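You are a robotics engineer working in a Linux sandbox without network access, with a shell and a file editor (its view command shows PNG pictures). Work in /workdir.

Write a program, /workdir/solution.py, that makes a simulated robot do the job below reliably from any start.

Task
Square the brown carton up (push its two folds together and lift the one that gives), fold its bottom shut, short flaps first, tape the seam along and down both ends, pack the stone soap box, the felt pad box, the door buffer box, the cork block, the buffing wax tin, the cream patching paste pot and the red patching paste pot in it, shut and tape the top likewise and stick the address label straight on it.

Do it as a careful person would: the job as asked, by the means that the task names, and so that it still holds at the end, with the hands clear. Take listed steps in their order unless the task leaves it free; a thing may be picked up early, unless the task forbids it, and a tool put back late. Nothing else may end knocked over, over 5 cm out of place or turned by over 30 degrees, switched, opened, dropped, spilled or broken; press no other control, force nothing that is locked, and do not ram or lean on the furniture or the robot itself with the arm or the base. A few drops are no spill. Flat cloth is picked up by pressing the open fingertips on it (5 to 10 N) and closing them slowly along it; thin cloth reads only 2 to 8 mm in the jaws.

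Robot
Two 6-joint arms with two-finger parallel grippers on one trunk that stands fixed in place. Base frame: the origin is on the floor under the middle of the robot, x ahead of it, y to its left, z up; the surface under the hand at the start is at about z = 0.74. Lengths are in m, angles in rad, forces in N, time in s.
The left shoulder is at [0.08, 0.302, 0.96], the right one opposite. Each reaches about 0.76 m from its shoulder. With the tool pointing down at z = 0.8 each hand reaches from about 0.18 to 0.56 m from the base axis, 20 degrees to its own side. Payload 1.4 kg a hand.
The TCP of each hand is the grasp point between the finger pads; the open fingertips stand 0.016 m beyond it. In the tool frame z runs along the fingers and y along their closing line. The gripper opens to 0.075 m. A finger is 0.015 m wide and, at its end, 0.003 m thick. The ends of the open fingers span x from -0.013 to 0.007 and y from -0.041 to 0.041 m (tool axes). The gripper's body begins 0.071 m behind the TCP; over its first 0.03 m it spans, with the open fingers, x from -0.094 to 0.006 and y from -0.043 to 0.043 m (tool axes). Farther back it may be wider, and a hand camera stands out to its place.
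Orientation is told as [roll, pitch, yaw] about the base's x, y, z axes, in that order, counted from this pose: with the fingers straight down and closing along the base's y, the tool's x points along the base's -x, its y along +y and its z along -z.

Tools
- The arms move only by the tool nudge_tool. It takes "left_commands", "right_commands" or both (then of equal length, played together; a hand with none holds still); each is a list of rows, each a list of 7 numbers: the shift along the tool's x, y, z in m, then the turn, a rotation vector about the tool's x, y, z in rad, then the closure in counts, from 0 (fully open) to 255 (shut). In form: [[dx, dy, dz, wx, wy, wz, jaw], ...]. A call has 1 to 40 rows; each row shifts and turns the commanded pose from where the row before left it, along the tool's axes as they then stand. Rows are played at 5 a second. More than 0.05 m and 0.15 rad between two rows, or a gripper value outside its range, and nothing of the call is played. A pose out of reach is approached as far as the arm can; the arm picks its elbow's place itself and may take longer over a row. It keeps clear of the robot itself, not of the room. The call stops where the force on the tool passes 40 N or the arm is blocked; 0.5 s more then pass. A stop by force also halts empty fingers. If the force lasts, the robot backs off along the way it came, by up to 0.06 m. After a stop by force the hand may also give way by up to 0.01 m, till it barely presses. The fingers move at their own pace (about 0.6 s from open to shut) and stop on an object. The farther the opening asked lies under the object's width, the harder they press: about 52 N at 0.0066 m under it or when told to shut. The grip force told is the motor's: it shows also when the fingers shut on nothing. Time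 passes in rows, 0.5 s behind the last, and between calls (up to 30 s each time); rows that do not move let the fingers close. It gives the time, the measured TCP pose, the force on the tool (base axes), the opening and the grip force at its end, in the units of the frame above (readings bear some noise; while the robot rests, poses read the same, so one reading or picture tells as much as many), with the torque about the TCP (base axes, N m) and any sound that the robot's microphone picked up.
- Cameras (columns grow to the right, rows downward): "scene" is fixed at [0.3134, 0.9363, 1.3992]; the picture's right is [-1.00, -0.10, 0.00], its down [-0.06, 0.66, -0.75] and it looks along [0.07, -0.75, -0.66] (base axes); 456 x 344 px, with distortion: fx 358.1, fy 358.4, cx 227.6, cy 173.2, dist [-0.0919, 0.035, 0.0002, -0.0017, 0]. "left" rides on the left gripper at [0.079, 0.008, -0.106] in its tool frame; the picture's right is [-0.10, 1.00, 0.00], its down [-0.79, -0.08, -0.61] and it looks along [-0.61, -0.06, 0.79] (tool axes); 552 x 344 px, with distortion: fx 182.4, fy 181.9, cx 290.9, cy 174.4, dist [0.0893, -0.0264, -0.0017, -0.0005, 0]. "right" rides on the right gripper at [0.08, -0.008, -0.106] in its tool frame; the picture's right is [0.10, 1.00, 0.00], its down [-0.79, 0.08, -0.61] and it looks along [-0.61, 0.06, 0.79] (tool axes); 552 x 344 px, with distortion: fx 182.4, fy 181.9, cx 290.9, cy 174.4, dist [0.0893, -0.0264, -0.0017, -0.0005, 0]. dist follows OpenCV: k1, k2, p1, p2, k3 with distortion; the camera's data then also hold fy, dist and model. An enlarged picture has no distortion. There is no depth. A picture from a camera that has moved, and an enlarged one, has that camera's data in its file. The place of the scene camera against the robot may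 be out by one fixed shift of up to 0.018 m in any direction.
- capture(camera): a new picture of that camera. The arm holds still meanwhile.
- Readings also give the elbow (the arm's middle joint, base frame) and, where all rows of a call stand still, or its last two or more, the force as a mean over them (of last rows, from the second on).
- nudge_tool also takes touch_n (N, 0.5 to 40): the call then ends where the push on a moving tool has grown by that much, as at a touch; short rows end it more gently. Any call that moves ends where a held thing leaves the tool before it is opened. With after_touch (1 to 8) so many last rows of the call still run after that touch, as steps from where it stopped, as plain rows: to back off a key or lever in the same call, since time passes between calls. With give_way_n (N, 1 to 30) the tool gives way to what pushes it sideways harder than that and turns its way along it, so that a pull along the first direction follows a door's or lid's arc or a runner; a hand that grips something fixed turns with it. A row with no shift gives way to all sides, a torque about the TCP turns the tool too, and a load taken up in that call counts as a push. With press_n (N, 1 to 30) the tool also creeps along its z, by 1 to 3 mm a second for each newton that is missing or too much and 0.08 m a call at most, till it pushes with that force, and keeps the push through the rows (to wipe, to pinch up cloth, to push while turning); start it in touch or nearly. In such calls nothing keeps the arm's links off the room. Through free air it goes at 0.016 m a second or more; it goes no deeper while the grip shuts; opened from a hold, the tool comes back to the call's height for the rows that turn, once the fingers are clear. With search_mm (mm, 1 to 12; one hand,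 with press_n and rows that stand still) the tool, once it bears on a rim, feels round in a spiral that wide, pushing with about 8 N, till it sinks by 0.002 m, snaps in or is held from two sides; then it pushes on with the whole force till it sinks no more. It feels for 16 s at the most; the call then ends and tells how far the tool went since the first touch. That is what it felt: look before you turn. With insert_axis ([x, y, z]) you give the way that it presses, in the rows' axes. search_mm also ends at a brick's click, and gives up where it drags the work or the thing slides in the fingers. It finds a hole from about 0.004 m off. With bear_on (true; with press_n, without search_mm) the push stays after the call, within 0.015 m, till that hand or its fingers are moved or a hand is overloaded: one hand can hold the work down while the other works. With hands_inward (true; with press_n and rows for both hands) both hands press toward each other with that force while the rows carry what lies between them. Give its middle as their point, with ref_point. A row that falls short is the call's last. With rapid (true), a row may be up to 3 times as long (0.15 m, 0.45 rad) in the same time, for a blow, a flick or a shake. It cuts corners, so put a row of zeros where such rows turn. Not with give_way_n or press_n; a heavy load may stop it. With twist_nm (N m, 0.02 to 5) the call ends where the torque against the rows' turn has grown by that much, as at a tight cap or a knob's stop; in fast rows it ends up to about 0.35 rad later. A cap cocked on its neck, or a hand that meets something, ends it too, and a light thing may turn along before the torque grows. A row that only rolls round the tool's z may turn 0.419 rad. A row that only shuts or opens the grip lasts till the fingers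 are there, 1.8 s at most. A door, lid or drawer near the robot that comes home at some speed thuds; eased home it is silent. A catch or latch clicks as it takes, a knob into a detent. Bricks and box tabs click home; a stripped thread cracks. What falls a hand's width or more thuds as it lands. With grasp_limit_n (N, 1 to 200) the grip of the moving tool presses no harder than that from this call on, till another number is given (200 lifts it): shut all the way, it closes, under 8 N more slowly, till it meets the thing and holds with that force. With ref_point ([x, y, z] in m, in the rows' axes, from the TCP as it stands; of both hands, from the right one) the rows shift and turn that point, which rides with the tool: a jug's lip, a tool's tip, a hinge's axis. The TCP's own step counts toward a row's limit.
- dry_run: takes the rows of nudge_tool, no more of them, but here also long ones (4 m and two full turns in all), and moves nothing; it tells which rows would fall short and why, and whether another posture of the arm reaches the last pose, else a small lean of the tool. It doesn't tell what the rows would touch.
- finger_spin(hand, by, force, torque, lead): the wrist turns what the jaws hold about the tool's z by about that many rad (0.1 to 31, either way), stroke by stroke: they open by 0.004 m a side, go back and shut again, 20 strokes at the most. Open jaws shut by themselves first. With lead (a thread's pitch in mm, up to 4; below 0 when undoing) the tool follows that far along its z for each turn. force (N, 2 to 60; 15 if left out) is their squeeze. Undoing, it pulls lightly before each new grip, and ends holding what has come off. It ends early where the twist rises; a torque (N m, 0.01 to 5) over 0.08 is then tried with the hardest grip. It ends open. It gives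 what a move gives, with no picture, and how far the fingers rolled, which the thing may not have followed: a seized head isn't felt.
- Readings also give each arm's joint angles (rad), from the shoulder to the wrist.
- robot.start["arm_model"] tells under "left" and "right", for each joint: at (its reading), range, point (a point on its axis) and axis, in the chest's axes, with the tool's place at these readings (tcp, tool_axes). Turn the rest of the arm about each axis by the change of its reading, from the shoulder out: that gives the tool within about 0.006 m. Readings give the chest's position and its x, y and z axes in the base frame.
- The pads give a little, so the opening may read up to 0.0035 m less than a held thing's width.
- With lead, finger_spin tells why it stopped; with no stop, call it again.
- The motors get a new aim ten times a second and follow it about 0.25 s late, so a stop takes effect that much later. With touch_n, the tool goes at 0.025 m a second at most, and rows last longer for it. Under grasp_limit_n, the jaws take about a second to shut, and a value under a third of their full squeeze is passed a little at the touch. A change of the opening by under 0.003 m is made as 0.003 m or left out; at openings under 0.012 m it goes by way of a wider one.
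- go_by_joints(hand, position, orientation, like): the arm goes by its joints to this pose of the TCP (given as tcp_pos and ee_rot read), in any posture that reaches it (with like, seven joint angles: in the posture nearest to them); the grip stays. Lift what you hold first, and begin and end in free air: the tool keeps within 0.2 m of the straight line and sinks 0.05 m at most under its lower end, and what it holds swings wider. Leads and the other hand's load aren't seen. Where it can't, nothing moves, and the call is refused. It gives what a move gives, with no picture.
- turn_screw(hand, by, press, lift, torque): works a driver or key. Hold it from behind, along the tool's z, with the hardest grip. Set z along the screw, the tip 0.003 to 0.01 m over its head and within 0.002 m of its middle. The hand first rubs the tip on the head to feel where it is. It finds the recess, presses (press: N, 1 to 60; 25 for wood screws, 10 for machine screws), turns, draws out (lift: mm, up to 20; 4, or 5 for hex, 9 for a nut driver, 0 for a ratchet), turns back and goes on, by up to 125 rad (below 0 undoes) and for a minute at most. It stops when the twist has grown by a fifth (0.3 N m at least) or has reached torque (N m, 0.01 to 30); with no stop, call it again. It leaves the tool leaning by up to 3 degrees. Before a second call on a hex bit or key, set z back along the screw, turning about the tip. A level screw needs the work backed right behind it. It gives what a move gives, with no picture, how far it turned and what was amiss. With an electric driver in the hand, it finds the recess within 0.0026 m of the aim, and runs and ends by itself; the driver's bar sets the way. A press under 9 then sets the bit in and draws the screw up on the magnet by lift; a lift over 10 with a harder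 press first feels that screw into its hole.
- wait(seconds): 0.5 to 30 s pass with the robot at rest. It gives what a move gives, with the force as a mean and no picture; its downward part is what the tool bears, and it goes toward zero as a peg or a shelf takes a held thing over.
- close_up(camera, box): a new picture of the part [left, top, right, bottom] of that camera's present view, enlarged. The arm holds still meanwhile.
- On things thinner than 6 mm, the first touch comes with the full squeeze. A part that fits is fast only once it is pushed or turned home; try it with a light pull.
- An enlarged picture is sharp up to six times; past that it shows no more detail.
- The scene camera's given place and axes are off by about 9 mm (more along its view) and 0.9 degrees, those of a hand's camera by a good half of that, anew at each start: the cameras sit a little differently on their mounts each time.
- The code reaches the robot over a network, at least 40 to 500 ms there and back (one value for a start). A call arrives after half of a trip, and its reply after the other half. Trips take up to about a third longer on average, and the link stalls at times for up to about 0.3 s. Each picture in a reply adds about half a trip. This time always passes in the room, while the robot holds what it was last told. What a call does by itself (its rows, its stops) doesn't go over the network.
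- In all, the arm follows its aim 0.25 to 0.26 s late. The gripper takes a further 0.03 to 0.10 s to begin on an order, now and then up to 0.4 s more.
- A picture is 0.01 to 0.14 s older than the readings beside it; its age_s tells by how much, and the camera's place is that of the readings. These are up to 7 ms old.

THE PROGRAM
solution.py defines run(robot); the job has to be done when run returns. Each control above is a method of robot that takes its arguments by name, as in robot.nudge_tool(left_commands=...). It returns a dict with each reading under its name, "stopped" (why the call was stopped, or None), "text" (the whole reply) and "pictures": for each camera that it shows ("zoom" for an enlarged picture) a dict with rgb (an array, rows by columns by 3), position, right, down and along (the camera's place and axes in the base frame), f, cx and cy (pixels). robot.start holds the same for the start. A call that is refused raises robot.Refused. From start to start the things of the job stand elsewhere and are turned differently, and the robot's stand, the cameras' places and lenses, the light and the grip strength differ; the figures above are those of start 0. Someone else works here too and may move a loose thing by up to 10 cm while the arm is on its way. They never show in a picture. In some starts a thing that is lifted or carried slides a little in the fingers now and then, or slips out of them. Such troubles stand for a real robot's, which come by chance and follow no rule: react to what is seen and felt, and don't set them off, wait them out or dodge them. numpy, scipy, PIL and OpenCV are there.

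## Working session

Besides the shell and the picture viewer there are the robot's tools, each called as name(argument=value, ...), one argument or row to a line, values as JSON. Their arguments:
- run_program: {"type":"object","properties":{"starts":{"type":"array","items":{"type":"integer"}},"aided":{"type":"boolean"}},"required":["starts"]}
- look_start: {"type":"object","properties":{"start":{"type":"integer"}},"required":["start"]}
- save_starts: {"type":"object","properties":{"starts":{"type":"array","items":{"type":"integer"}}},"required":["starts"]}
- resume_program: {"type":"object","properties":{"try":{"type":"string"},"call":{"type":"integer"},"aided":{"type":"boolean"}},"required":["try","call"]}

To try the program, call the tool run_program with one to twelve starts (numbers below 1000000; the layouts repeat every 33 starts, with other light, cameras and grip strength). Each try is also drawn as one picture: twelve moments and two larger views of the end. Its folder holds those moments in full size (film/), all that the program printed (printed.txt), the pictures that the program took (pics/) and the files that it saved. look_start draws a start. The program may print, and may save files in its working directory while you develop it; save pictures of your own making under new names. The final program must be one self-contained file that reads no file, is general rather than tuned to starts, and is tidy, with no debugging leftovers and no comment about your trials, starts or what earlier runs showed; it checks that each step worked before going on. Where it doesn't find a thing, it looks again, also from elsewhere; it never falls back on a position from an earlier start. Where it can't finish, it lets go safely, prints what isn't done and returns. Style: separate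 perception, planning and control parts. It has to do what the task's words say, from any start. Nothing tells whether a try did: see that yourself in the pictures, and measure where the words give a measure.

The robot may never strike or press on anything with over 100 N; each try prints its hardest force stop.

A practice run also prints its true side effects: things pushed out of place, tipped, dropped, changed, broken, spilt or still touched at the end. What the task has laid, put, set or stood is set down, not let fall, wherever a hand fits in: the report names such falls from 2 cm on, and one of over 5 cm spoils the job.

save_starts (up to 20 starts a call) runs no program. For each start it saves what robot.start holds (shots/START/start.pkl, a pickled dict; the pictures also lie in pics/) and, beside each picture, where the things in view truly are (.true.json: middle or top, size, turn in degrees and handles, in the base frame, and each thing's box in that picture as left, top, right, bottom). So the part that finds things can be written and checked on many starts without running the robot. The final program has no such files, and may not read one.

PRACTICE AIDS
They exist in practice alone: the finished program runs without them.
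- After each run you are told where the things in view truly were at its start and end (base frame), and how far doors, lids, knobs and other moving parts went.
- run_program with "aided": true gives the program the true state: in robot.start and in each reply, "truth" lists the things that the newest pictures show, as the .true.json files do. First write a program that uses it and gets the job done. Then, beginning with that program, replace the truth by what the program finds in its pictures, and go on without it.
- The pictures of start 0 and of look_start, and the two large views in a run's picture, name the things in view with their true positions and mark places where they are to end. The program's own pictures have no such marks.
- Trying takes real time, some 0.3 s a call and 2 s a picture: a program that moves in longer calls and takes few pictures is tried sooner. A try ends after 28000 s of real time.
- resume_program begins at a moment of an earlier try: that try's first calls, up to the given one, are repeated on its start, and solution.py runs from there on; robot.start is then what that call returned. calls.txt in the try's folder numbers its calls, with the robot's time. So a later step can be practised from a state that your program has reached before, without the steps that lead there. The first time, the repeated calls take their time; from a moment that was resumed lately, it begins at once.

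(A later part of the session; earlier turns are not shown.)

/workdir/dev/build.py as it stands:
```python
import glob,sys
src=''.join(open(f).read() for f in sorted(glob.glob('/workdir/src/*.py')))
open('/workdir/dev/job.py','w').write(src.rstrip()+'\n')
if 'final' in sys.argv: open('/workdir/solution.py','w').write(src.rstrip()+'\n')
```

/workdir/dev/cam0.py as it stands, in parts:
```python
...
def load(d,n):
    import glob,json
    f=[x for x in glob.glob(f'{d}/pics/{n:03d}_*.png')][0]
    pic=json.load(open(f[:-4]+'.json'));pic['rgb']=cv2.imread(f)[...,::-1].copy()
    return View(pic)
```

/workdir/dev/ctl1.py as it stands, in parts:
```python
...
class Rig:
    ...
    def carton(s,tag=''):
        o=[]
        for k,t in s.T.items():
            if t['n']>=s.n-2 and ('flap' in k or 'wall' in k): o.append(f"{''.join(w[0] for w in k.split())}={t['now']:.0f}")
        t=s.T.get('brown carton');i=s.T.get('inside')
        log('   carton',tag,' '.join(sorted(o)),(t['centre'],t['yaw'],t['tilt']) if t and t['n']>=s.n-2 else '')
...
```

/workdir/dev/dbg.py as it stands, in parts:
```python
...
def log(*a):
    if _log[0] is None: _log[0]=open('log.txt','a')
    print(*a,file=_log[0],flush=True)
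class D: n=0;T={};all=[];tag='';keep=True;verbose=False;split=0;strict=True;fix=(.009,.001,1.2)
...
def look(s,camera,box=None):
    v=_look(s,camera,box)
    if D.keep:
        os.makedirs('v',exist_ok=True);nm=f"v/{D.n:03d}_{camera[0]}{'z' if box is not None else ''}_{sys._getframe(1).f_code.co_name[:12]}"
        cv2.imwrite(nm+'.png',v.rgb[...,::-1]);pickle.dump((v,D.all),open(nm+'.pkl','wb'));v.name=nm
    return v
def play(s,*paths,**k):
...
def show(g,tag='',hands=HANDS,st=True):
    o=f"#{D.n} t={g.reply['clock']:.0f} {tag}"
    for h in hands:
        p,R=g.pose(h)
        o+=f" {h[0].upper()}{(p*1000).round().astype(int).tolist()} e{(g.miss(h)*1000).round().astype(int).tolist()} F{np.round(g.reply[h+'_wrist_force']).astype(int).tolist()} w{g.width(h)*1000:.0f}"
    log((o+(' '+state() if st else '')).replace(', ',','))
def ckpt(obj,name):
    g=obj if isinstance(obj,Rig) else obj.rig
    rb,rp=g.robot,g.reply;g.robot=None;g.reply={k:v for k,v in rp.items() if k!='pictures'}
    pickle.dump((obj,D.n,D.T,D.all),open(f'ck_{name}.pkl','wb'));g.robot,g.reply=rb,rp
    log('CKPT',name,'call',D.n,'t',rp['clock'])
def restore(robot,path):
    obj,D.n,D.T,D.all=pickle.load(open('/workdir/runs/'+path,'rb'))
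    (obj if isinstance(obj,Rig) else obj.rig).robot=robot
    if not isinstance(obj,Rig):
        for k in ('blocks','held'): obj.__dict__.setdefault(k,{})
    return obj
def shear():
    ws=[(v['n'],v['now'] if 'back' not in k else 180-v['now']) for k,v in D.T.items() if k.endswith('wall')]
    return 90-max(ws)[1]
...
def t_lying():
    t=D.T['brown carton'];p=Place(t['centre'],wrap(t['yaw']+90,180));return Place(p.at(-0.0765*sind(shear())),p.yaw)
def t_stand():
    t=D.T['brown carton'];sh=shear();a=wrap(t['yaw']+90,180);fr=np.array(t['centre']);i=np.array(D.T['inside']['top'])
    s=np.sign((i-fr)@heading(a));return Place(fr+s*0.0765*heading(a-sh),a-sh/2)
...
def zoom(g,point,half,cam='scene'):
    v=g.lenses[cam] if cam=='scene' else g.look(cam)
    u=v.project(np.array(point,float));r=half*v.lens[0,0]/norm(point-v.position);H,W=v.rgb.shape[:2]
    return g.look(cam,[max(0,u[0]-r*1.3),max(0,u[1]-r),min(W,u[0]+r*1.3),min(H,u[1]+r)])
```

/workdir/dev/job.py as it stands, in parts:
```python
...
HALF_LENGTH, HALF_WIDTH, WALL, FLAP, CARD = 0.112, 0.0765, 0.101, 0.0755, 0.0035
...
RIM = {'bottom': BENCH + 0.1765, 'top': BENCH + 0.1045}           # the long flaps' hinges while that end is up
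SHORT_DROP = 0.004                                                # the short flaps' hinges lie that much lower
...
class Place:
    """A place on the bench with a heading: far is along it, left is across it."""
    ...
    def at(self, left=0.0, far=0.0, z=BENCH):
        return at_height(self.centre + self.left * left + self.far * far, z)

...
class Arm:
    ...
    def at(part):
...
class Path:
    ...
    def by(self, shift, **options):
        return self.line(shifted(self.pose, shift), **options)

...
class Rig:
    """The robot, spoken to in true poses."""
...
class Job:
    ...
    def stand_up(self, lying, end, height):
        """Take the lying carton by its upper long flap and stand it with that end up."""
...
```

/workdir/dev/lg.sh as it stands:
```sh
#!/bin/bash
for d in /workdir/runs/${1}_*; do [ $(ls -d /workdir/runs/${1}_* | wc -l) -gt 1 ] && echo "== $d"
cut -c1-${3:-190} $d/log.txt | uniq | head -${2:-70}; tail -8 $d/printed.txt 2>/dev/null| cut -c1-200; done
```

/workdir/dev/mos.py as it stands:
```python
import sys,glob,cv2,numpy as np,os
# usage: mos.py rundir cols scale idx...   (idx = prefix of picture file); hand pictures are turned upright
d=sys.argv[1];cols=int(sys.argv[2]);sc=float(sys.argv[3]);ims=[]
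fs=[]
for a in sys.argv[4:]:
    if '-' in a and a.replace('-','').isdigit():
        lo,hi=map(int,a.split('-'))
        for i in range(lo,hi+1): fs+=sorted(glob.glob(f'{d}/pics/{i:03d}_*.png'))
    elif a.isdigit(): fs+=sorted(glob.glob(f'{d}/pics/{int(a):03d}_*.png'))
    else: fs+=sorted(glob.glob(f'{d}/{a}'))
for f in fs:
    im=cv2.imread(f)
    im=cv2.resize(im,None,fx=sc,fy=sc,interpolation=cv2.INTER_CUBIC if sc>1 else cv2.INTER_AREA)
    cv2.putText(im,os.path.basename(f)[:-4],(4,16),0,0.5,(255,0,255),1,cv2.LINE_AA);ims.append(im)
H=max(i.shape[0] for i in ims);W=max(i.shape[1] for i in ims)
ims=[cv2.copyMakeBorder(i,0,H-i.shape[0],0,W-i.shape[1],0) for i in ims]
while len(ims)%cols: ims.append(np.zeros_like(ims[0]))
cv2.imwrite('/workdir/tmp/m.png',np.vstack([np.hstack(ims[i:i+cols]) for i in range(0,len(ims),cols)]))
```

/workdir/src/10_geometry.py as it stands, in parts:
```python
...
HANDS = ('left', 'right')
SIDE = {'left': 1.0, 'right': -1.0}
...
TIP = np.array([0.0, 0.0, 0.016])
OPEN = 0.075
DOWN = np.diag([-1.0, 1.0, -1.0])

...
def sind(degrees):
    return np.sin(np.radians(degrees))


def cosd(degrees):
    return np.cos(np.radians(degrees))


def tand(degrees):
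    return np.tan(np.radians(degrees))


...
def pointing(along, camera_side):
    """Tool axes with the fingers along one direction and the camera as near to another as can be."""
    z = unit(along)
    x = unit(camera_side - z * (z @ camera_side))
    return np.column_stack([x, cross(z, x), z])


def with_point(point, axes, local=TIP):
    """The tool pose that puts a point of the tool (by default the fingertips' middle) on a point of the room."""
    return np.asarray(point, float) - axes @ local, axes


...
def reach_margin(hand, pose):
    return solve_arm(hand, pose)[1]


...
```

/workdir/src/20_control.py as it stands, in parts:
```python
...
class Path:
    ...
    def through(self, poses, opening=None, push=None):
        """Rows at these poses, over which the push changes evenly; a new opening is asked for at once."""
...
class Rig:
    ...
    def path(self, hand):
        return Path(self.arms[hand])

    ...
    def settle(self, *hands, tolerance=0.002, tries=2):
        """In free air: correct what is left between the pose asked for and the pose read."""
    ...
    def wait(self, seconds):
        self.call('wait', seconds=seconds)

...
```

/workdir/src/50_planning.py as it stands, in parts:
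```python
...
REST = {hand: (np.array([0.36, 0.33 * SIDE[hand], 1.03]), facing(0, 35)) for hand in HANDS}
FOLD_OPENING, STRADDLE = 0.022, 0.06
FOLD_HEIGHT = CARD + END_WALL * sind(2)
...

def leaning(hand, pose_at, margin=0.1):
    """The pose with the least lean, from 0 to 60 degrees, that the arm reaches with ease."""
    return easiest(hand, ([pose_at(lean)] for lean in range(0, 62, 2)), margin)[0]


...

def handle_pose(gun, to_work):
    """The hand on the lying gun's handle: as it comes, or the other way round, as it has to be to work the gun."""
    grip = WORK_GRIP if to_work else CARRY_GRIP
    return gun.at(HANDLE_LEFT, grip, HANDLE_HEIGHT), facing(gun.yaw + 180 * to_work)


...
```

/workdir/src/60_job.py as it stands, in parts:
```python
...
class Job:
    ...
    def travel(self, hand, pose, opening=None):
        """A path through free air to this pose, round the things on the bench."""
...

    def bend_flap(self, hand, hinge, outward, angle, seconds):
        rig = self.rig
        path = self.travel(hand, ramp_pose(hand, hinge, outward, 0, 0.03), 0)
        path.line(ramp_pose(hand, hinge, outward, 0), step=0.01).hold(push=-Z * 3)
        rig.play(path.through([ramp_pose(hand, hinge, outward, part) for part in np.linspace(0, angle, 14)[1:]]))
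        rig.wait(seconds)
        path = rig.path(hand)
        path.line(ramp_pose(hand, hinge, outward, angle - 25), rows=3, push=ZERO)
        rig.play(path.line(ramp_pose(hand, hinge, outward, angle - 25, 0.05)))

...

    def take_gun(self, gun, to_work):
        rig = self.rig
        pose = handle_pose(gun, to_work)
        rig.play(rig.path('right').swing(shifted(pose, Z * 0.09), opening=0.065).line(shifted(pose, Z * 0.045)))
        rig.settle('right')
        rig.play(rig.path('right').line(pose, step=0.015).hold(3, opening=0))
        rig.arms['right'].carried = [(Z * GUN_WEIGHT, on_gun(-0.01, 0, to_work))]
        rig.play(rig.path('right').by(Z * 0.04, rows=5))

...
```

```bash
cd /workdir; cat src/30_calibration.py; python3 - <<'E'
import json
d=json.load(open('shots/9/pics/000_scene.true.json')) if __import__('os').path.exists('shots/9/pics/000_scene.true.json') else None
print(json.dumps(d)[:5000])
E
```

```text
# ======================================================================================================================
# Perception
# ======================================================================================================================

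FINGER_BOX = [200, 110, 380, 222]                # the part of a hand picture that holds the fingertips
FINGER_MARK = np.array([0.0058, 0.003, 0.016])    # what shows as a finger's end, from its pad's face (tool axes)


class Chart:
    """A level grid for pictures seen from straight above: rows run toward the robot, columns to its right."""

    def __init__(self, xs, ys, cell):
        self.x, self.y, self.cell = xs[1], ys[1], cell
        self.shape = int((xs[1] - xs[0]) / cell), int((ys[1] - ys[0]) / cell)

    def place(self, column, row, z):
        return np.stack(np.broadcast_arrays(self.x - row * self.cell, self.y - column * self.cell, z), -1)

    def points(self, z):
        rows, columns = np.indices(self.shape)
        return self.place(columns, rows, z)

    def cells(self, points):
        points = np.asarray(points, float)
        return np.stack([self.y - points[..., 1], self.x - points[..., 0]], -1) / self.cell


def lit(view):
    """The pixels that aren't the black of the fingers or of the label feeder."""
    value = cv2.GaussianBlur(view.rgb.max(2), (0, 0), 1)
    return value > 0.5 * np.percentile(value, 75)


class Grain:
    """Spots of the bench's grain in one hand picture: their places as first guessed, their looks and their rays."""

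    def __init__(self, view):
        reach = 1.3 * (view.position[2] - BENCH)
        x, y = view.position[:2]
        chart = Chart((max(0.2, x - reach), min(0.85, x + reach)), (y - reach, y + reach), 0.001)
        points = chart.points(BENCH)
        clear = cv2.erode(lit(view).astype(np.uint8), np.ones((7, 7), np.uint8), borderValue=0)
        mask = view.sample(points, clear) * (np.hypot(points[..., 0] - x, points[..., 1] - y) < reach)
        image = view.sample(points, np.ascontiguousarray(view.rgb[..., 2]), cv2.INTER_CUBIC)
        sift = cv2.SIFT_create(contrastThreshold=0.015)
        spots = {spot.pt: cv2.KeyPoint(*spot.pt, spot.size, 0, spot.response, spot.octave)
                 for spot in sift.detect(image, mask) if spot.size < 20}
        spots, self.looks = sift.compute(image, list(spots.values()))
        places = np.array([chart.place(spot.pt[0] - 0.25, spot.pt[1] - 0.25, BENCH) for spot in spots]).reshape(-1, 3)
        self.view, self.rays = view, (places - view.position) @ view.axes

    def places(self):
        rays = self.rays @ self.view.axes.T
        return (self.view.position + rays * (BENCH - self.view.position[2]) / rays[:, 2:])[:, :2]

    def shared_with(self, other, within):
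        """The rays, in both pictures, of well spread spots that both show; None if there are too few."""
        if min(len(self.rays), len(other.rays)) < 12:
            return None
        here, there = self.places(), other.places()
        apart = cdist(here, there)
        mine, theirs = np.flatnonzero(apart.min(1) < within), np.flatnonzero(apart.min(0) < 0.06)
        if min(len(mine), len(theirs)) < 12:
            return None
        apart, a, b = apart[np.ix_(mine, theirs)], self.looks[mine], other.looks[theirs]
        unlike = np.where(apart < max(within, 0.03), (a ** 2).sum(1)[:, None] + (b ** 2).sum(1) - 2 * a @ b.T, 1e8)
        best, second = np.partition(unlike, 1, axis=1)[:, :2].T
        choice = unlike.argmin(1)
        good = np.flatnonzero((best < 0.6 * second) & (best < 280 ** 2) & (apart[np.arange(len(mine)), choice] < within))
        good = good[np.argsort(best[good])]
        good = good[np.unique(np.round(here[mine[good]] / 0.02), axis=0, return_index=True)[1]]
        mine, theirs = mine[good], theirs[choice[good]]
        if len(mine) >= 8 and within > 0.01:
            fits = cv2.findHomography(here[mine], there[theirs], cv2.RANSAC, 0.0012)[1]
            kept = np.flatnonzero(fits) if fits is not None else []
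            mine, theirs = mine[kept], theirs[kept]
        return (self.rays[mine], other.rays[theirs]) if len(mine) >= 8 else None


def finger_ends(view):
    """(tool point, ray) for each fingertip that stands clear in an enlarged picture of FINGER_BOX."""
    value = cv2.GaussianBlur(view.rgb.max(2).astype(np.float32), (0, 0), 0.7)
    found = []
    for side in (-1, 1) if view.opening > 0.01 else (0,):
        mark = FINGER_MARK * [1, side, 1] + Y * side * view.opening / 2
        position, axes = view.tool
        column, row = view.project(position + axes @ mark).round().astype(int)
        top, left = max(row - 45, 0), max(column - 45, 0)
        patch = value[top:row + 60, left:column + 46]
        dark = patch < np.percentile(patch, 8) + 0.3 * (np.percentile(patch, 70) - np.percentile(patch, 8))
        parts = cv2.connectedComponents(dark.astype(np.uint8), connectivity=4)[1]
        if not parts[-1].any():
            continue
        rows, columns = np.nonzero(parts == np.bincount(parts[-1][parts[-1] > 0]).argmax())
        end = rows <= rows.min() + 3
        if rows.min() > 2 and np.ptp(columns[end]) < 22 and np.ptp(columns[rows <= rows.min() + 15]) < 34:
            found.append((mark, view.local_rays([left + columns[end].mean(), top + rows.min()])[0]))
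    return found


class Calibration:
    """Finds how the arms truly stand: pictures taken from many postures have to agree on the bench's grain."""

    # For each arm: joint offsets, give under load, play, and the camera's shift and turn on its mount.
    SPREAD = np.concatenate([rad([3.0] * 6), rad([0.01, 0.03, 0.15, 0.12, 0.3, 0.06]), rad([0.01] + [0.1] * 5),
                             [0.007, 0.003, 0.008], rad([0.6] * 3)])
    POSTURE_SPREAD = rad(0.15)

    def __init__(self, arms):
        self.arms = arms
        self.views, self.grains, self.pairs, self.marks = [], [], [], []
        self.moved = np.zeros(48)

    def add(self, view):
        self.views.append(view)
        self.grains.append(Grain(view))

    def add_fingers(self, view):
        ends = finger_ends(view)
        self.marks += [(view.camera, mark, ray) for mark, ray in ends]
        return len(ends)

    def camera(self, view, own):
        """A picture's camera pose, and its motion (shift at the origin, turn) for each unknown that bears on it."""
        arm = self.arms[view.camera]
        weight, exerted = joint_torques(arm.hand, view.joints, view.loads)
        pivots, joint_axes, (tcp, axes) = chain(arm.hand, view.joints + arm.bending(view.joints, view.loads)[0] + own)
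        position = tcp + axes @ arm.mount[0]
        joints = np.vstack([np.cross(pivots, joint_axes).T, joint_axes.T])
        mount = np.block([[axes, np.cross(position, axes.T).T], [np.zeros((3, 3)), axes]])
        moment = weight - exerted
        motion = np.hstack([joints, joints * moment, joints * np.tanh(moment / 0.05), mount, joints])
        return position, axes @ arm.mount[1], motion

    @staticmethod
    def on_bench(camera, rays):
        position, axes, motion = camera
        rays = rays @ axes.T
        rays = rays / rays[:, 2:]
        points = position + rays * (BENCH - position[2])
        shifts = motion[None, :3] + np.cross(motion[3:].T[None], points[:, None]).transpose(0, 2, 1)
        return points[:, :2], shifts[:, :2] - rays[:, :2, None] * shifts[:, 2:]

    def solve(self):
        """Sets the arms' models. Returns the usual gap left between two pictures of one spot."""
        own = np.zeros((len(self.views), 6))
        for within, rounds in ((0.09, 10), (0.005, 5), (0.003, 4)):
            pairs = [(i, j, self.grains[i].shared_with(self.grains[j], within))
                     for i, j in itertools.combinations(range(len(self.views)), 2)]
            self.pairs = [(i, j, *shared) for i, j, shared in pairs if shared]
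            if not self.pairs:
                return np.inf
            gap = self.adjust(own, within / 3, rounds)
        return gap

    def adjust(self, own, first_gap, rounds):
        count = len(self.views)
        spread = np.concatenate([self.SPREAD, self.SPREAD, np.full(6 * count, self.POSTURE_SPREAD)])
        columns = [np.r_[24 * HANDS.index(view.camera) + np.arange(24), 48 + 6 * i + np.arange(6)]
                   for i, view in enumerate(self.views)]
        for step in range(rounds):
            normal = np.diag(1 / spread ** 2)
            pull = np.concatenate([self.moved, own.ravel()]) / spread ** 2
            cameras = [self.camera(view, own[i]) for i, view in enumerate(self.views)]
            gaps = []
            for i, j, rays_i, rays_j in self.pairs:
                (a, motion_a), (b, motion_b) = self.on_bench(cameras[i], rays_i), self.on_bench(cameras[j], rays_j)
                gaps.append(np.linalg.norm(a - b, axis=1))
                scale = max(0.0006, first_gap * 0.55 ** step)
                trust = 1 / (0.0012 * (1 + (gaps[-1] / scale) ** 2)) * min(1.0, 0.004 / scale)
                rows = (np.concatenate([motion_a, -motion_b], 2) * trust[:, None, None]).reshape(-1, 60)
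                used = np.concatenate([columns[i], columns[j]])
                np.add.at(normal, np.ix_(used, used), rows.T @ rows)
                np.add.at(pull, used, rows.T @ ((a - b) * trust[:, None]).ravel())
            for hand, mark, ray in self.marks:
                position, axes = self.arms[hand].mount
                way = unit(axes @ ray)
                across = np.eye(3) - np.outer(way, way)
                gap = across @ (position - mark)
                rows = np.hstack([across, np.cross(np.eye(3), way).T * (way @ (mark - position))])
                trust = 1 / (0.0003 ** 2 * (1 + (scale < 0.003) * (norm(gap) / 0.001) ** 2))
                used = 24 * HANDS.index(hand) + np.arange(18, 24)
                normal[np.ix_(used, used)] += trust * rows.T @ rows
                pull[used] += trust * rows.T @ gap
            change = -np.linalg.solve(normal, pull)
            self.moved += change[:48]
            own += change[48:].reshape(-1, 6)
            for hand, part in zip(HANDS, change[:48].reshape(2, 24)):
                arm = self.arms[hand]
                arm.offset, arm.give, arm.play = arm.offset + part[:6], arm.give + part[6:12], arm.play + part[12:18]
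                arm.mount = arm.mount[0] + part[18:21], turned(part[21:]) @ arm.mount[1]
        for i, view in enumerate(self.views):
            view.position, view.axes = self.camera(view, own[i])[:2]
        self.own, self.normal = own, normal
        return float(np.median(np.concatenate(gaps)))


{"time_s": 0.0, "things": [{"name": "brown carton", "centre": [0.498, -0.03, 0.742], "size": [0.22, 0.101, 0.004], "yaw": -98.0, "tilt": 0, "foot_top_z": [0.74, 0.743]}, {"name": "stone soap box", "centre": [0.429, 0.272, 0.754], "size": [0.075, 0.048, 0.028], "yaw": -140.0, "tilt": 0, "foot_top_z": [0.74, 0.768], "box": [158, 127, 178, 143]}, {"name": "brown carton inside", "top": [0.454, -0.024, 0.818], "size": [0.208, 0.138], "yaw": -98.0}, {"name": "felt pad box", "centre": [0.559, 0.254, 0.756], "size": [0.062, 0.045, 0.032], "yaw": 136.0, "tilt": 0, "foot_top_z": [0.74, 0.772], "box": [190, 121, 207, 135]}, {"name": "door buffer box", "centre": [0.51, 0.42, 0.752], "size": [0.055, 0.04, 0.025], "yaw": 135.0, "tilt": 0, "foot_top_z": [0.74, 0.765], "box": [168, 107, 182, 118]}, {"name": "cork block", "centre": [0.682, 0.232, 0.753], "size": [0.045, 0.07, 0.026], "yaw": 36.0, "tilt": 0, "foot_top_z": [0.74, 0.766], "box": [217, 117, 235, 130]}, {"name": "buffing wax tin", "centre": [0.374, 0.162, 0.755], "size": [0.054, 0.054, 0.03], "yaw": 38.0, "tilt": 0, "foot_top_z": [0.74, 0.77], "box": [156, 146, 171, 159]}, {"name": "patching paste pot", "centre": [0.417, 0.404, 0.76], "size": [0.046, 0.046, 0.04], "yaw": 57.0, "tilt": 0, "foot_top_z": [0.74, 0.78], "box": [151, 117, 162, 124]}, {"name": "patching paste pot", "centre": [0.702, 0.341, 0.76], "size": [0.046, 0.046, 0.04], "yaw": -101.0, "tilt": 0, "foot_top_z": [0.74, 0.78], "box": [215, 104, 225, 116]}, {"name":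 "address label", "centre": [0.611, -0.557, 0.815], "size": [0.076, 0.114, 0.0], "yaw": -79.0, "tilt": 0, "foot_top_z": [0.814, 0.816], "box": [312, 246, 364, 292]}, {"name": "brown carton front bottom flap", "centre": [0.41, -0.018, 0.742], "handles": [[0.386, 0.022, 0.742]], "moves": "turns", "axis": [0.14, 0.99, 0.0], "pivot": [0.448, -0.023, 0.742], "now": 0.0, "shut_open": [90.0, 0.0], "box": [173, 164, 201, 205]}, {"name": "brown carton back bottom flap", "centre": [0.389, -0.166, 0.751], "handles": [[0.355, -0.198, 0.751]], "moves": "turns", "axis": [-0.14, -0.99, 0.0], "pivot": [0.427, -0.172, 0.751], "now": 0.0, "shut_open": [90.0, 0.0], "box": [181, 184, 221, 239]}, {"name": "brown carton left bottom flap", "centre": [0.419, 0.016, 0.748], "handles": [[0.386, -0.003, 0.749]], "moves": "turns", "axis": [-0.14, -0.99, 0.03], "pivot": [0.457, 0.011, 0.748], "now": 0.0, "shut_open": [90.0, 0.0], "box": [174, 159, 203, 189]}, {"name": "brown carton back wall", "centre": [0.477, -0.179, 0.751], "moves": "turns", "axis": [-0.99, 0.14, 0.0], "pivot": [0.462, -0.288, 0.749], "now": 178.0, "shut_open": [90.0, 0.0], "box": [202, 178, 253, 233]}, {"name": "brown carton left wall", "centre": [0.503, 0.005, 0.748], "moves": "turns", "axis": [-0.99, 0.14, 0.0], "pivot": [0.493, -0.07, 0.749], "now": 2.0, "shut_open": [90.0, 0.0], "box": [194, 153, 228, 184]}, {"name": "brown carton right wall", "centre": [0.472, -0.214, 0.744], "moves": "turns", "axis": [-0.99, 0.14, 0.0], "pivot": [0.483, -0.139, 0.743], "now": 2.0, "shut_open": [90.0, 0.0], "box": [223, 225, 252, 233]}]}
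```

```bash
cd /workdir; python3 - <<'E'
import re
p='src/50_planning.py';s=open(p).read()
a=s.index('def leaning(');b=s.index('def handle_pose(')
new='''def flap_touch(hinge, outward, angle, radius, axes):
    """The shut fingertips on the outside of a flap that is folded in by that angle."""
    up, out = Z * cosd(angle) - outward * sind(angle), outward * cosd(angle) + Z * sind(angle)
    corner = np.clip(-0.02 * out @ axes, -FINGER_END, FINGER_END)
    return with_point(hinge + up * radius + out * CARD / 2, axes, TIP + corner)


def short_flap_pose(hand, carton, rim, angle):
    """Each hand folds the short flap on its own side; it fits between the long flaps with its camera outward."""
    outward = carton.left * SIDE[hand]
    lean = np.interp(angle, [0, 90, 150], [45, 36, 22])
    axes = pointing(-Z - outward * tand(lean) + carton.far * tand(5), outward)
    return flap_touch(carton.at(HALF_LENGTH * SIDE[hand], 0.005, rim - SHORT_DROP), outward, angle, 0.048, axes)


def long_flap_pose(hand, carton, rim, angle):
    """The left hand folds the far long flap and the right hand the near one, each reaching in from its own end."""
    outward, end = carton.far * SIDE[hand], carton.left * SIDE[hand]
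    axes = pointing(-Z - end * tand(45) - outward * tand(np.interp(angle, [0, 90], [15, 0])), end)
    return flap_touch(carton.at(0.03 * SIDE[hand], HALF_WIDTH * SIDE[hand], rim), outward, angle, 0.05, axes)


'''
s=s[:a]+new+s[b:]
s=s.replace("FOLD_OPENING, STRADDLE = 0.022, 0.06","FOLD_OPENING = 0.022")
open(p,'w').write(s)
p='src/10_geometry.py';s=open(p).read()
s=s.replace("OPEN = 0.075\n","FINGER_END = np.array([0.0065, 0.003, 0.0])      # half the size of the shut fingers' end\nOPEN = 0.075\n")
open(p,'w').write(s)
p='src/60_job.py';s=open(p).read()
a=s.index('    def bend_flap(');b=s.index('    def take_gun(')
new='''    def fold_pair(self, pose_at, angle, seconds):
        """Both hands fold two opposite flaps in together, so that their pushes cancel, and hold them to set the creases."""
        rig = self.rig
        rig.play(*[self.travel(hand, pose_at(hand, -25), 0) for hand in HANDS])
        rig.settle(*HANDS)
        rig.play(*[rig.path(hand).through([pose_at(hand, part) for part in np.arange(-18, angle + 1, 6)]) for hand in HANDS])
        rig.wait(seconds)
        rig.play(*[rig.path(hand).through([pose_at(hand, part) for part in np.arange(angle, 50, -10)]).by(Z * 0.05)
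                   for hand in HANDS])

'''
s=s[:a]+new+s[b:]
open(p,'w').write(s)
E
python3 dev/build.py; cd dev; python3 - <<'E'
from dbg import *
for rim in RIM.values():
  print('rim',rim)
  for a in (0,10,20,30):
    for cy in (-0.04,0.02,0.08):
      o=f'a{a} cy{cy}: '
      for cx in (.38,.42,.46,.50):
        c=Place([cx,cy],a)
        o+=f' | {cx}: '+' '.join('%5.2f'%min(reach_margin(h,f(h,c,rim,t)) for t in T) for f,T in ((short_flap_pose,range(-25,150,10)),(long_flap_pose,range(-25,95,10))) for h in HANDS)
      print(o)
E
```

```text
rim 0.9165
a0 cy-0.04:  | 0.38:  0.76  0.52 -0.13  0.74 | 0.42:  0.70  0.48 -0.48  0.82 | 0.46:  0.61  0.42 -0.84  0.74 | 0.5:  0.36  0.33 -1.21  0.63
a0 cy0.02:  | 0.38:  0.59  0.71 -0.19  0.84 | 0.42:  0.54  0.65 -0.37  0.89 | 0.46:  0.47  0.57 -0.74  0.82 | 0.5:  0.38  0.44 -1.11  0.68
a0 cy0.08:  | 0.38:  0.39  0.79 -0.19  0.99 | 0.42:  0.36  0.70 -0.32  0.95 | 0.46:  0.30  0.51 -0.69  0.80 | 0.5:  0.21  0.19 -1.06  0.47
a10 cy-0.04:  | 0.38:  0.88  0.30  0.26  0.68 | 0.42:  0.82  0.22 -0.09  0.59 | 0.46:  0.74  0.11 -0.45  0.49 | 0.5:  0.54 -0.09 -0.82  0.35
a10 cy0.02:  | 0.38:  0.79  0.47  0.30  0.80 | 0.42:  0.77  0.38 -0.07  0.70 | 0.46:  0.73  0.26 -0.36  0.58 | 0.5:  0.67  0.05 -0.73  0.39
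a10 cy0.08:  | 0.38:  0.59  0.61  0.18  0.87 | 0.42:  0.59  0.50 -0.10  0.76 | 0.46:  0.57  0.31 -0.34  0.54 | 0.5:  0.52 -0.03 -0.71  0.21
a20 cy-0.04:  | 0.38:  0.84  0.05  0.64  0.44 | 0.42:  0.88 -0.08  0.30  0.34 | 0.46:  0.81 -0.42 -0.06  0.21 | 0.5:  0.68 -0.40 -0.41  0.01
a20 cy0.02:  | 0.38:  0.81  0.20  0.57  0.56 | 0.42:  0.90  0.05  0.38  0.44 | 0.46:  0.84 -0.30  0.02  0.29 | 0.5:  0.76 -0.38 -0.34  0.04
a20 cy0.08:  | 0.38:  0.76  0.32  0.44  0.64 | 0.42:  0.79  0.15  0.31  0.50 | 0.46:  0.79 -0.18  0.03  0.24 | 0.5:  0.77 -0.43 -0.33 -0.10
a30 cy-0.04:  | 0.38:  0.75 -0.23  0.87  0.17 | 0.42:  0.86 -0.54  0.68  0.08 | 0.46:  0.86 -0.52  0.33 -0.10 | 0.5:  0.78 -0.82 -0.02 -0.40
a30 cy0.02:  | 0.38:  0.69 -0.13  0.79  0.30 | 0.42:  0.80 -0.43  0.70  0.15 | 0.46:  0.90 -0.47  0.41 -0.08 | 0.5:  0.83 -0.84  0.06 -0.29
a30 cy0.08:  | 0.38:  0.69 -0.06  0.66  0.37 | 0.42:  0.80 -0.31  0.58  0.18 | 0.46:  0.91 -0.56  0.42 -0.16 | 0.5:  0.85 -0.92  0.06 -0.43
rim 0.8445
a0 cy-0.04:  | 0.38:  0.83  0.60  0.14  0.50 | 0.42:  0.82  0.58 -0.23  0.63 | 0.46:  0.81  0.57 -0.61  0.76 | 0.5:  0.57  0.57 -0.99  0.81
a0 cy0.02:  | 0.38:  0.68  0.81  0.27  0.62 | 0.42:  0.66  0.80 -0.11  0.73 | 0.46:  0.64  0.78 -0.50  0.87 | 0.5:  0.63  0.65 -0.88  0.85
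a0 cy0.08:  | 0.38:  0.42  0.87  0.17  0.79 | 0.42:  0.42  0.86 -0.19  0.89 | 0.46:  0.43  0.72 -0.45  0.92 | 0.5:  0.44  0.39 -0.83  0.72
a10 cy-0.04:  | 0.38:  0.78  0.35  0.54  0.58 | 0.42:  0.91  0.34  0.17  0.72 | 0.46:  0.89  0.33 -0.20  0.70 | 0.5:  0.75  0.24 -0.58  0.61
a10 cy0.02:  | 0.38:  0.77  0.58  0.58  0.66 | 0.42:  0.83  0.55  0.27  0.79 | 0.46:  0.83  0.52 -0.11  0.79 | 0.5:  0.82  0.37 -0.49  0.64
a10 cy0.08:  | 0.38:  0.67  0.79  0.45  0.80 | 0.42:  0.68  0.74  0.29  0.85 | 0.46:  0.69  0.52 -0.08  0.80 | 0.5:  0.69  0.18 -0.47  0.45
a20 cy-0.04:  | 0.38:  0.63  0.12  0.85  0.53 | 0.42:  0.77  0.11  0.58  0.46 | 0.46:  0.93  0.03  0.21  0.41 | 0.5:  0.90 -0.27 -0.17  0.30
a20 cy0.02:  | 0.38:  0.58  0.33  0.79  0.74 | 0.42:  0.73  0.30  0.68  0.67 | 0.46:  0.89  0.15  0.30  0.55 | 0.5:  0.92 -0.16 -0.09  0.31
a20 cy0.08:  | 0.38:  0.61  0.53  0.70  0.80 | 0.42:  0.75  0.44  0.59  0.76 | 0.46:  0.84  0.20  0.31  0.49 | 0.5:  0.84 -0.18 -0.08  0.13
a30 cy-0.04:  | 0.38:  0.53 -0.07  0.93  0.17 | 0.42:  0.65 -0.14  0.91  0.11 | 0.46:  0.79 -0.39  0.61  0.07 | 0.5:  0.94 -0.59  0.24 -0.08
a30 cy0.02:  | 0.38:  0.45  0.11  0.82  0.44 | 0.42:  0.58 -0.05  0.85  0.36 | 0.46:  0.72 -0.29  0.71  0.23 | 0.5:  0.88 -0.62  0.33 -0.16
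a30 cy0.08:  | 0.38:  0.44  0.24  0.74  0.62 | 0.42:  0.57 -0.02  0.79  0.45 | 0.46:  0.71 -0.31  0.71  0.15 | 0.5:  0.87 -0.70  0.33 -0.21
```

```bash
cd /workdir; cat > solution.py <<'E'
import sys; sys.path.insert(0,'/workdir/dev')
from dbg import *
def run(robot):
    j=restore(robot,'048_start9/ck_sq.pkl');g=rig=j.rig
    D.verbose=True
    j.stand_up(t_lying(),Place([.42,0.0],14),0.1765);g.look('scene');show(g);ckpt(j,'t1')
    if abs(shear())>6: return
    c=t_stand();log(c.centre,c.yaw)
    w=Rig.wait
    def ww(s,t):
        show(s,'hold');zoom(g,c.at(0,0,.95),.22);w(s,t);show(s,'held')
    Rig.wait=ww
    D.split=8
    j.fold_pair(lambda h,t:short_flap_pose(h,c,RIM['bottom'],t),146,20);zoom(g,c.at(0,0,.93),.2);ckpt(j,'short')
    c=t_stand();log(c.centre,c.yaw)
    j.fold_pair(lambda h,t:long_flap_pose(h,c,RIM['bottom'],t),92,10);zoom(g,c.at(0,0,.93),.2);ckpt(j,'long')
E
```

```text
(no output)
```

resume_program(
  try="runs/048_start9",
  call=61,
  aided=true,
)

```text
start 9: the program ran to its end; ended at 187 s after 27 calls; force stops 0; side effects: none; picture: runs/051_start9/film.png
truly, at the start (base frame, m): brown carton middle [0.498, -0.03, 0.742], turned -98.0 degrees; stone soap box middle [0.429, 0.272, 0.754], turned -140.0 degrees; brown carton inside top [0.454, -0.024, 0.818], turned -98.0 degrees; felt pad box middle [0.559, 0.254, 0.756], turned 136.0 degrees; door buffer box middle [0.51, 0.42, 0.752], turned 135.0 degrees; cork block middle [0.682, 0.232, 0.753], turned 36.0 degrees; buffing wax tin middle [0.374, 0.162, 0.755], turned 38.0 degrees; patching paste pot middle [0.417, 0.404, 0.76], turned 57.0 degrees; patching paste pot middle [0.702, 0.341, 0.76], turned -101.0 degrees; address label middle [0.611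, -0.557, 0.815], turned -79.0 degrees; brown carton front bottom flap middle [0.41, -0.018, 0.742], turned to 0.0 degrees (shut 90.0, open 0.0); brown carton back bottom flap middle [0.389, -0.166, 0.751], turned to 0.0 degrees (shut 90.0, open 0.0); brown carton left bottom flap middle [0.419, 0.016, 0.748], turned to 0.0 degrees (shut 90.0, open 0.0); brown carton back wall middle [0.477, -0.179, 0.751], turned to 178.0 degrees (shut 90.0, open 0.0); brown carton left wall middle [0.503, 0.005, 0.748], turned to 2.0 degrees (shut 90.0, open 0.0); brown carton right wall middle [0.472, -0.214, 0.744], turned to 2.0 degrees (shut 90.0, open 0.0)
truly, at the end (base frame, m): brown carton middle [0.278, 0.057, 0.866], turned -80.0 degrees; stone soap box middle [0.429, 0.272, 0.754], turned -140.0 degrees; brown carton inside top [0.354, 0.07, 0.911], turned -80.0 degrees; felt pad box middle [0.559, 0.254, 0.756], turned 136.0 degrees; door buffer box middle [0.51, 0.42, 0.752], turned 135.0 degrees; cork block middle [0.682, 0.232, 0.753], turned 36.0 degrees; buffing wax tin middle [0.372, 0.201, 0.755], turned 35.0 degrees; patching paste pot middle [0.417, 0.404, 0.76], turned 57.0 degrees; patching paste pot middle [0.702, 0.341, 0.76], turned -101.0 degrees; address label middle [0.611, -0.557, 0.815], turned -79.0 degrees; brown carton back bottom flap middle [0.432, 0.036, 0.955], turned to -2.7 degrees (shut 90.0, open 0.0); brown carton right bottom flap middle [0.375, -0.054, 0.95], turned to 15.6 degrees (shut 90.0, open 0.0); brown carton back wall middle [0.43, 0.035, 0.866], turned to 108.5 degrees (shut 90.0, open 0.0); brown carton left bottom flap middle [0.335, 0.148, 0.951], turned to 12.0 degrees (shut 90.0, open 0.0); brown carton right wall middle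 [0.373, -0.064, 0.866], turned to 71.5 degrees (shut 90.0, open 0.0); brown carton front bottom flap middle [0.277, 0.057, 0.955], turned to -1.5 degrees (shut 90.0, open 0.0)
truly, parts that move: brown carton front bottom flap turns from 90 (shut) to 0 (open) degrees: 0 at the start, -7.5 to 0.1 on the way, -1.5 at the end; brown carton back bottom flap turns from 90 (shut) to 0 (open) degrees: 0 at the start, -5.7 to 0.6 on the way, -2.7 at the end; brown carton left bottom flap turns from 90 (shut) to 0 (open) degrees: 0 at the start, 0 to 30.3 on the way, 12 at the end; brown carton back wall turns from 90 (shut) to 0 (open) degrees: 178 at the start, 87.7 to 178 on the way, 108.5 at the end; brown carton left wall turns from 90 (shut) to 0 (open) degrees: 2 at the start, 2 to 92.3 on the way, 45 at the end; brown carton right wall turns from 90 (shut) to 0 (open) degrees: 2 at the start, 2 to 89.2 on the way, 71.5 at the end; brown carton left top flap turns from 90 (shut) to 0 (open) degrees: -0 at the start, -0 to -0 on the way, -0 at the end; brown carton back top flap turns from 90 (shut) to 0 (open) degrees: 0 at the start, 0 to 0 on the way, 0 at the end
```

```bash
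cd /workdir; dev/lg.sh 051; python3 dev/mos.py runs/051_start9 3 0.9 'v/*.png'
```

```text
  !! margin left -0.08 [ 63.  23. 172. -93. 114. -75.]
#62 t=112 stand_up L[411,47,953] e[-1,-1,-2] F[-1,-1,-1] w3 W=90.3 |[464,38,774] y-89 t16
#63 t=118 stand_up L[493,33,971] e[2,3,-1] F[1,0,0] w3 W=88.9 |[343,-14,867] y-75 t90
#64 t=121 stand_up L[484,68,1011] e[1,0,-7] F[0,-1,-3] w40 W=88.9 |[343,-14,866] y-75 t90
#65 t=123 stand_up L[360,331,1031] e[0,1,1] F[3,0,3] w40 W=88.9 |[343,-14,866] y-75 t90
#66 t=123  L[360,331,1031] e[0,1,1] F[3,0,3] w40 R[359,-330,1033] e[-1,0,4] F[2,1,1] w22 W=88.9 |[343,-14,866] y-75 t90
CKPT t1 call 66 t 123.4
[0.4176 0.0046 0.74  ] 14.650000000000006
#67 t=126  .8 L[378,190,973] e[0,2,-3] F[1,1,3] w0 R[408,-235,998] e[-2,-2,3] F[-7,1,-3] w0 W=88.9 |[343,-14,866] y-75 t90
#68 t=128 fold_pair L[382,151,959] e[-1,1,-3] F[-4,1,-2] w0 R[459,-143,965] e[0,-4,3] F[-6,0,-2] w0 W=88.9 |[343,-14,866] y-75 t90
#69 t=129 settle L[382,151,959] e[-1,1,-3] F[-5,0,-2] w0 R[458,-140,965] e[-1,-1,3] F[-8,-1,-3] w0 W=88.9 |[343,-14,866] y-75 t90
#70 t=130 settle L[385,150,962] e[2,0,0] F[-6,0,-2] w0 R[458,-139,963] e[-1,0,1] F[-8,-1,-2] w0 W=88.9 |[343,-14,866] y-75 t90
#71 t=133  .8 L[396,124,960] e[1,12,-5] F[-6,5,-2] w0 R[455,-110,959] e[5,-10,-6] F[10,-2,3] w0 W=88.9 lbf=8 rbf=8 |[343,-13,866] y-75 t90
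#72 t=135  .16 L[396,122,935] e[-8,49,-12] F[-8,14,2] w0 R[459,-105,941] e[19,-43,-6] F[9,-8,5] w0 W=88.9 lbf=16 rbf=16 |[343,-13,866] y-75 t90
#73 t=138  .24 L[400,123,924] e[-4,50,16] F[-9,15,13] w0 R[465,-106,922] e[27,-44,15] F[3,-11,9] w0 W=88.8 lbf=27 rbf=25 |[347,-12,866] y-75 t90
#74 t=139 fold_pair L[405,124,924] e[5,40,31] F[-6,13,16] w0 R[473,-104,922] e[32,-30,30] F[3,-9,12] w0 W=88.8 lbf=30 rbf=29 |[352,-11,866] y-75 t90
#74 t=139 hold L[405,124,924] e[5,40,31] F[-6,13,16] w0 R[473,-104,922] e[32,-30,30] F[3,-9,12] w0 W=88.8 lbf=30 rbf=29 |[352,-11,866] y-75 t90
#76 t=160 held L[406,124,924] e[6,40,31] F[-6,12,16] w0 R[475,-103,922] e[35,-30,30] F[3,-10,13] w0 W=88.9 lbf=30 rbf=30 |[353,-11,866] y-75 t90
#77 t=162  .8 L[394,121,925] e[-11,50,-19] F[2,5,1] w0 R[459,-110,932] e[20,-51,-12] F[0,-10,-3] w0 W=89.2 lbf=23 rbf=18 |[344,-20,871] y-74 t90
#78 t=164 fold_pair L[405,96,1004] e[3,11,-1] F[-1,2,-2] w0 R[446,-85,999] e[3,-12,-6] F[-7,-2,-4] w0 W=45.0 bbf=-6 fbf=-8 lbf=13 rbf=10 |[357,-11,926] y-38 t91
CKPT short call 79 t 164.0
[ 0.4322 -0.0011  0.74  ] 29.69999999999999
#80 t=166 fold_pair L[505,90,978] e[3,2,8] F[2,0,3] w0 R[362,-89,970] e[0,1,0] F[0,0,2] w0 W=75.7 lbf=12 rbf=17 |[331,24,866] y-84 t90
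#81 t=167 settle L[501,88,970] e[-1,-1,1] F[1,0,3] w0 W=75.7 lbf=12 rbf=17 |[331,24,866] y-84 t90
#82 t=170  .8 L[473,65,976] e[4,3,-2] F[9,-1,3] w0 R[392,-65,979] e[-3,-1,1] F[-7,-3,-2] w0 W=74.2 lbf=12 rbf=17 |[301,52,866] y-83 t90
#83 t=172  .16 L[471,57,976] e[30,10,27] F[8,3,7] w0 R[410,-68,953] e[-11,-19,3] F[-8,-7,1] w0 W=70.7 bbf=-3 lbf=12 rbf=17 |[291,58,866] y-80 t90
#84 t=174 fold_pair L[476,54,977] e[41,10,45] F[7,4,9] w0 R[413,-68,940] e[-15,-23,6] F[-11,-9,1] w0 W=66.9 bbf=-5 lbf=12 rbf=17 |[293,68,866] y-80 t90
#84 t=174 hold L[476,54,977] e[41,10,45] F[7,4,9] w0 R[413,-68,940] e[-15,-23,6] F[-11,-9,1] w0 W=66.9 bbf=-5 lbf=12 rbf=17 |[293,68,866] y-80 t90
#86 t=184 held L[476,54,977] e[41,10,45] F[6,6,9] w0 R[413,-68,940] e[-15,-22,5] F[-10,-9,1] w0 W=66.6 bbf=-5 lbf=12 rbf=17 |[293,69,866] y-80 t90
  !! margin right -0.04 [ 23.  35.  56.  90.  45. -99.]
#87 t=186 fold_pair L[453,55,1015] e[2,3,1] F[0,0,-2] w0 R[440,-45,1020] e[28,10,6] F[-5,-2,-2] w0 W=71.5 bbf=-3 lbf=12 rbf=16 |[286,64,866] y-79 t90
CKPT long call 88 t 186.5
```

View /workdir/tmp/m.png

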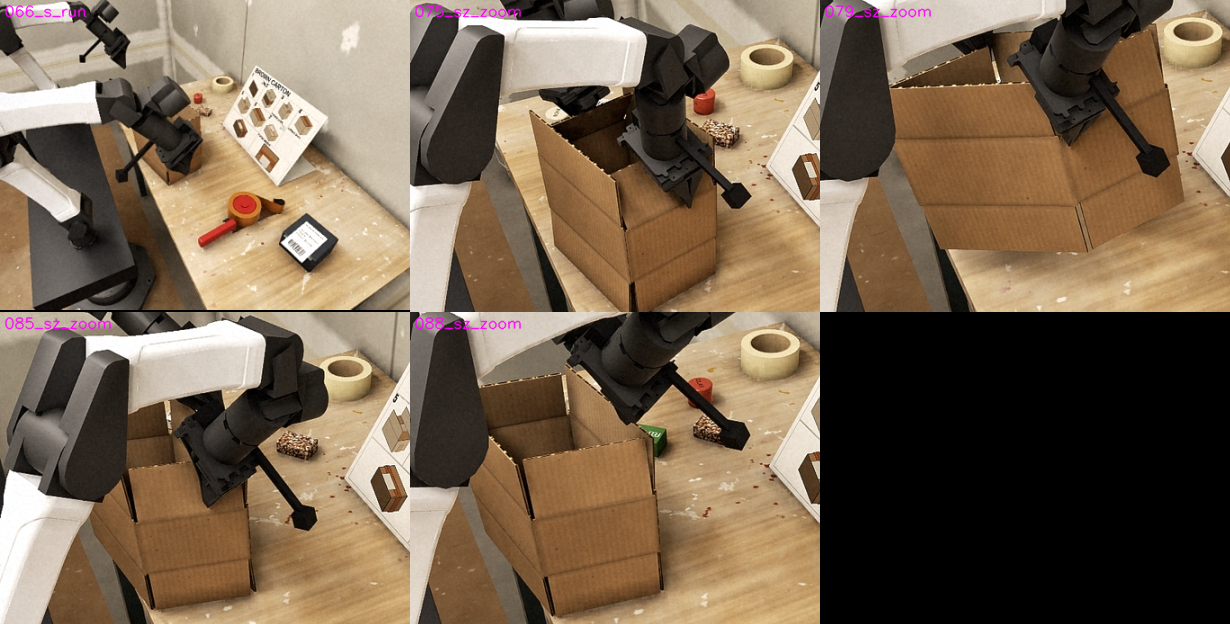

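```bash
cd /workdir; python3 - <<'E'
p='src/50_planning.py';s=open(p).read()
s=s.replace('''    """The shut fingertips on the outside of a flap that is folded in by that angle."""''','''    """The shut fingertips on the outside of a flap that is folded in by that angle, and the way to push it."""''')
s=s.replace("return with_point(hinge + up * radius + out * CARD / 2, axes, TIP + corner)","return with_point(hinge + up * radius + out * CARD / 2, axes, TIP + corner), -out")
s=s.replace("lean = np.interp(angle, [0, 90, 150], [45, 36, 22])","lean, radius = (np.interp(angle, [0, 90, 150], values) for values in ([38, 38, 24], [0.064, 0.06, 0.055]))")
s=s.replace("outward, angle, 0.048, axes)","outward, angle, radius, axes)").replace("outward, angle, 0.05, axes)","outward, angle, np.interp(angle, [30, 90], [0.063, 0.05]), axes)")
s=s.replace("short_flap_pose","short_flap_touch").replace("long_flap_pose","long_flap_touch")
open(p,'w').write(s)
p='src/60_job.py';s=open(p).read()
a=s.index('    def fold_pair(');b=s.index('    def take_gun(')
new='''    def fold_pair(self, touch, last, force, seconds):
        """Both hands fold two opposite flaps in together, so that their pushes cancel, and hold them to set the creases."""
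        rig = self.rig

        def along(hand, angles, shares):
            path = rig.path(hand)
            for angle, share in zip(angles, np.interp(angles, *shares)):
                pose, way = touch(hand, angle)
                path.through([pose], push=way * force * share)
            return path

        rig.play(*[self.travel(hand, touch(hand, -20)[0], 0) for hand in HANDS])
        rig.settle(*HANDS)
        rig.play(*[along(hand, np.append(np.arange(-15, last, 5), last), ([0, 20], [0, 1])) for hand in HANDS])
        rig.wait(seconds)
        rig.play(*[along(hand, np.arange(last, 55, -8), ([last - 30, last], [0, 0.6])).by(Z * 0.05) for hand in HANDS])

'''
s=s[:a]+new+s[b:]
open(p,'w').write(s)
E
python3 dev/build.py
cat > solution.py <<'E'
import sys; sys.path.insert(0,'/workdir/dev')
from dbg import *
def run(robot):
    j=restore(robot,'051_start9/ck_t1.pkl');g=rig=j.rig
    D.verbose=True
    c=t_stand();log(c.centre,c.yaw)
    w=Rig.wait
    def ww(s,t):
        show(s,'hold');zoom(g,c.at(0,0,.95),.22)
        if D.T['right bottom flap']['now']<60: raise Exception('x')
        w(s,t);show(s,'held')
    Rig.wait=ww
    D.split=6
    j.fold_pair(lambda h,t:short_flap_touch(h,c,RIM['bottom'],t),146,3.5,20);zoom(g,c.at(0,0,.93),.2);ckpt(j,'short')
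    c=t_stand();log(c.centre,c.yaw)
    j.fold_pair(lambda h,t:long_flap_touch(h,c,RIM['bottom'],t),90,4.5,10);zoom(g,c.at(0,0,.93),.2);ckpt(j,'long')
E
```

```text
(no output)
```

resume_program(
  try="runs/051_start9",
  call=66,
  aided=true,
)

```text
start 9: the program ran to its end; ended at 195 s after 29 calls; force stops 0; side effects: none; picture: runs/052_start9/film.png
truly, at the start (base frame, m): brown carton middle [0.498, -0.03, 0.742], turned -98.0 degrees; stone soap box middle [0.429, 0.272, 0.754], turned -140.0 degrees; brown carton inside top [0.454, -0.024, 0.818], turned -98.0 degrees; felt pad box middle [0.559, 0.254, 0.756], turned 136.0 degrees; door buffer box middle [0.51, 0.42, 0.752], turned 135.0 degrees; cork block middle [0.682, 0.232, 0.753], turned 36.0 degrees; buffing wax tin middle [0.374, 0.162, 0.755], turned 38.0 degrees; patching paste pot middle [0.417, 0.404, 0.76], turned 57.0 degrees; patching paste pot middle [0.702, 0.341, 0.76], turned -101.0 degrees; address label middle [0.611, -0.557, 0.815], turned -79.0 degrees; brown carton front bottom flap middle [0.41, -0.018, 0.742], turned to 0.0 degrees (shut 90.0, open 0.0); brown carton back bottom flap middle [0.389, -0.166, 0.751], turned to 0.0 degrees (shut 90.0, open 0.0); brown carton left bottom flap middle [0.419, 0.016, 0.748], turned to 0.0 degrees (shut 90.0, open 0.0); brown carton back wall middle [0.477, -0.179, 0.751], turned to 178.0 degrees (shut 90.0, open 0.0); brown carton left wall middle [0.503, 0.005, 0.748], turned to 2.0 degrees (shut 90.0, open 0.0); brown carton right wall middle [0.472, -0.214, 0.744], turned to 2.0 degrees (shut 90.0, open 0.0)
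truly, at the end (base frame, m): brown carton middle [0.308, -0.058, 0.866], turned -58.0 degrees; stone soap box middle [0.429, 0.272, 0.754], turned -140.0 degrees; brown carton inside top [0.373, -0.017, 0.911], turned -58.0 degrees; felt pad box middle [0.559, 0.254, 0.756], turned 136.0 degrees; door buffer box middle [0.51, 0.42, 0.752], turned 135.0 degrees; cork block middle [0.682, 0.232, 0.753], turned 36.0 degrees; buffing wax tin middle [0.372, 0.201, 0.755], turned 35.0 degrees; patching paste pot middle [0.417, 0.404, 0.76], turned 57.0 degrees; patching paste pot middle [0.702, 0.341, 0.76], turned -101.0 degrees; address label middle [0.611, -0.557, 0.815], turned -79.0 degrees; brown carton back bottom flap middle [0.439, 0.017, 0.955], turned to 5.0 degrees (shut 90.0, open 0.0); brown carton front bottom flap middle [0.334, -0.042, 0.94], turned to 53.0 degrees (shut 90.0, open 0.0); brown carton right bottom flap middle [0.416, -0.081, 0.912], turned to 91.5 degrees (shut 90.0, open 0.0); brown carton left bottom flap middle [0.334, 0.042, 0.912], turned to 91.7 degrees (shut 90.0, open 0.0); brown carton back wall middle [0.442, 0.019, 0.866], turned to 92.6 degrees (shut 90.0, open 0.0); brown carton right wall middle [0.435, -0.114, 0.866], turned to 87.4 degrees (shut 90.0, open 0.0)
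truly, parts that move: brown carton front bottom flap turns from 90 (shut) to 0 (open) degrees: 0 at the start, -0.4 to 90.3 on the way, 53 at the end; brown carton back bottom flap turns from 90 (shut) to 0 (open) degrees: 0 at the start, -2 to 15.5 on the way, 5 at the end; brown carton left bottom flap turns from 90 (shut) to 0 (open) degrees: 0 at the start, 0 to 150.9 on the way, 91.7 at the end; brown carton back wall turns from 90 (shut) to 0 (open) degrees: 178 at the start, 87.7 to 178 on the way, 92.6 at the end; brown carton left wall turns from 90 (shut) to 0 (open) degrees: 2 at the start, 2 to 92.3 on the way, 87.4 at the end; brown carton right wall turns from 90 (shut) to 0 (open) degrees: 2 at the start, 2 to 88.9 on the way, 87.4 at the end; brown carton left top flap turns from 90 (shut) to 0 (open) degrees: -0 at the start, -0 to -0 on the way, -0 at the end; brown carton back top flap turns from 90 (shut) to 0 (open) degrees: 0 at the start, 0 to 0 on the way, 0 at the end
```

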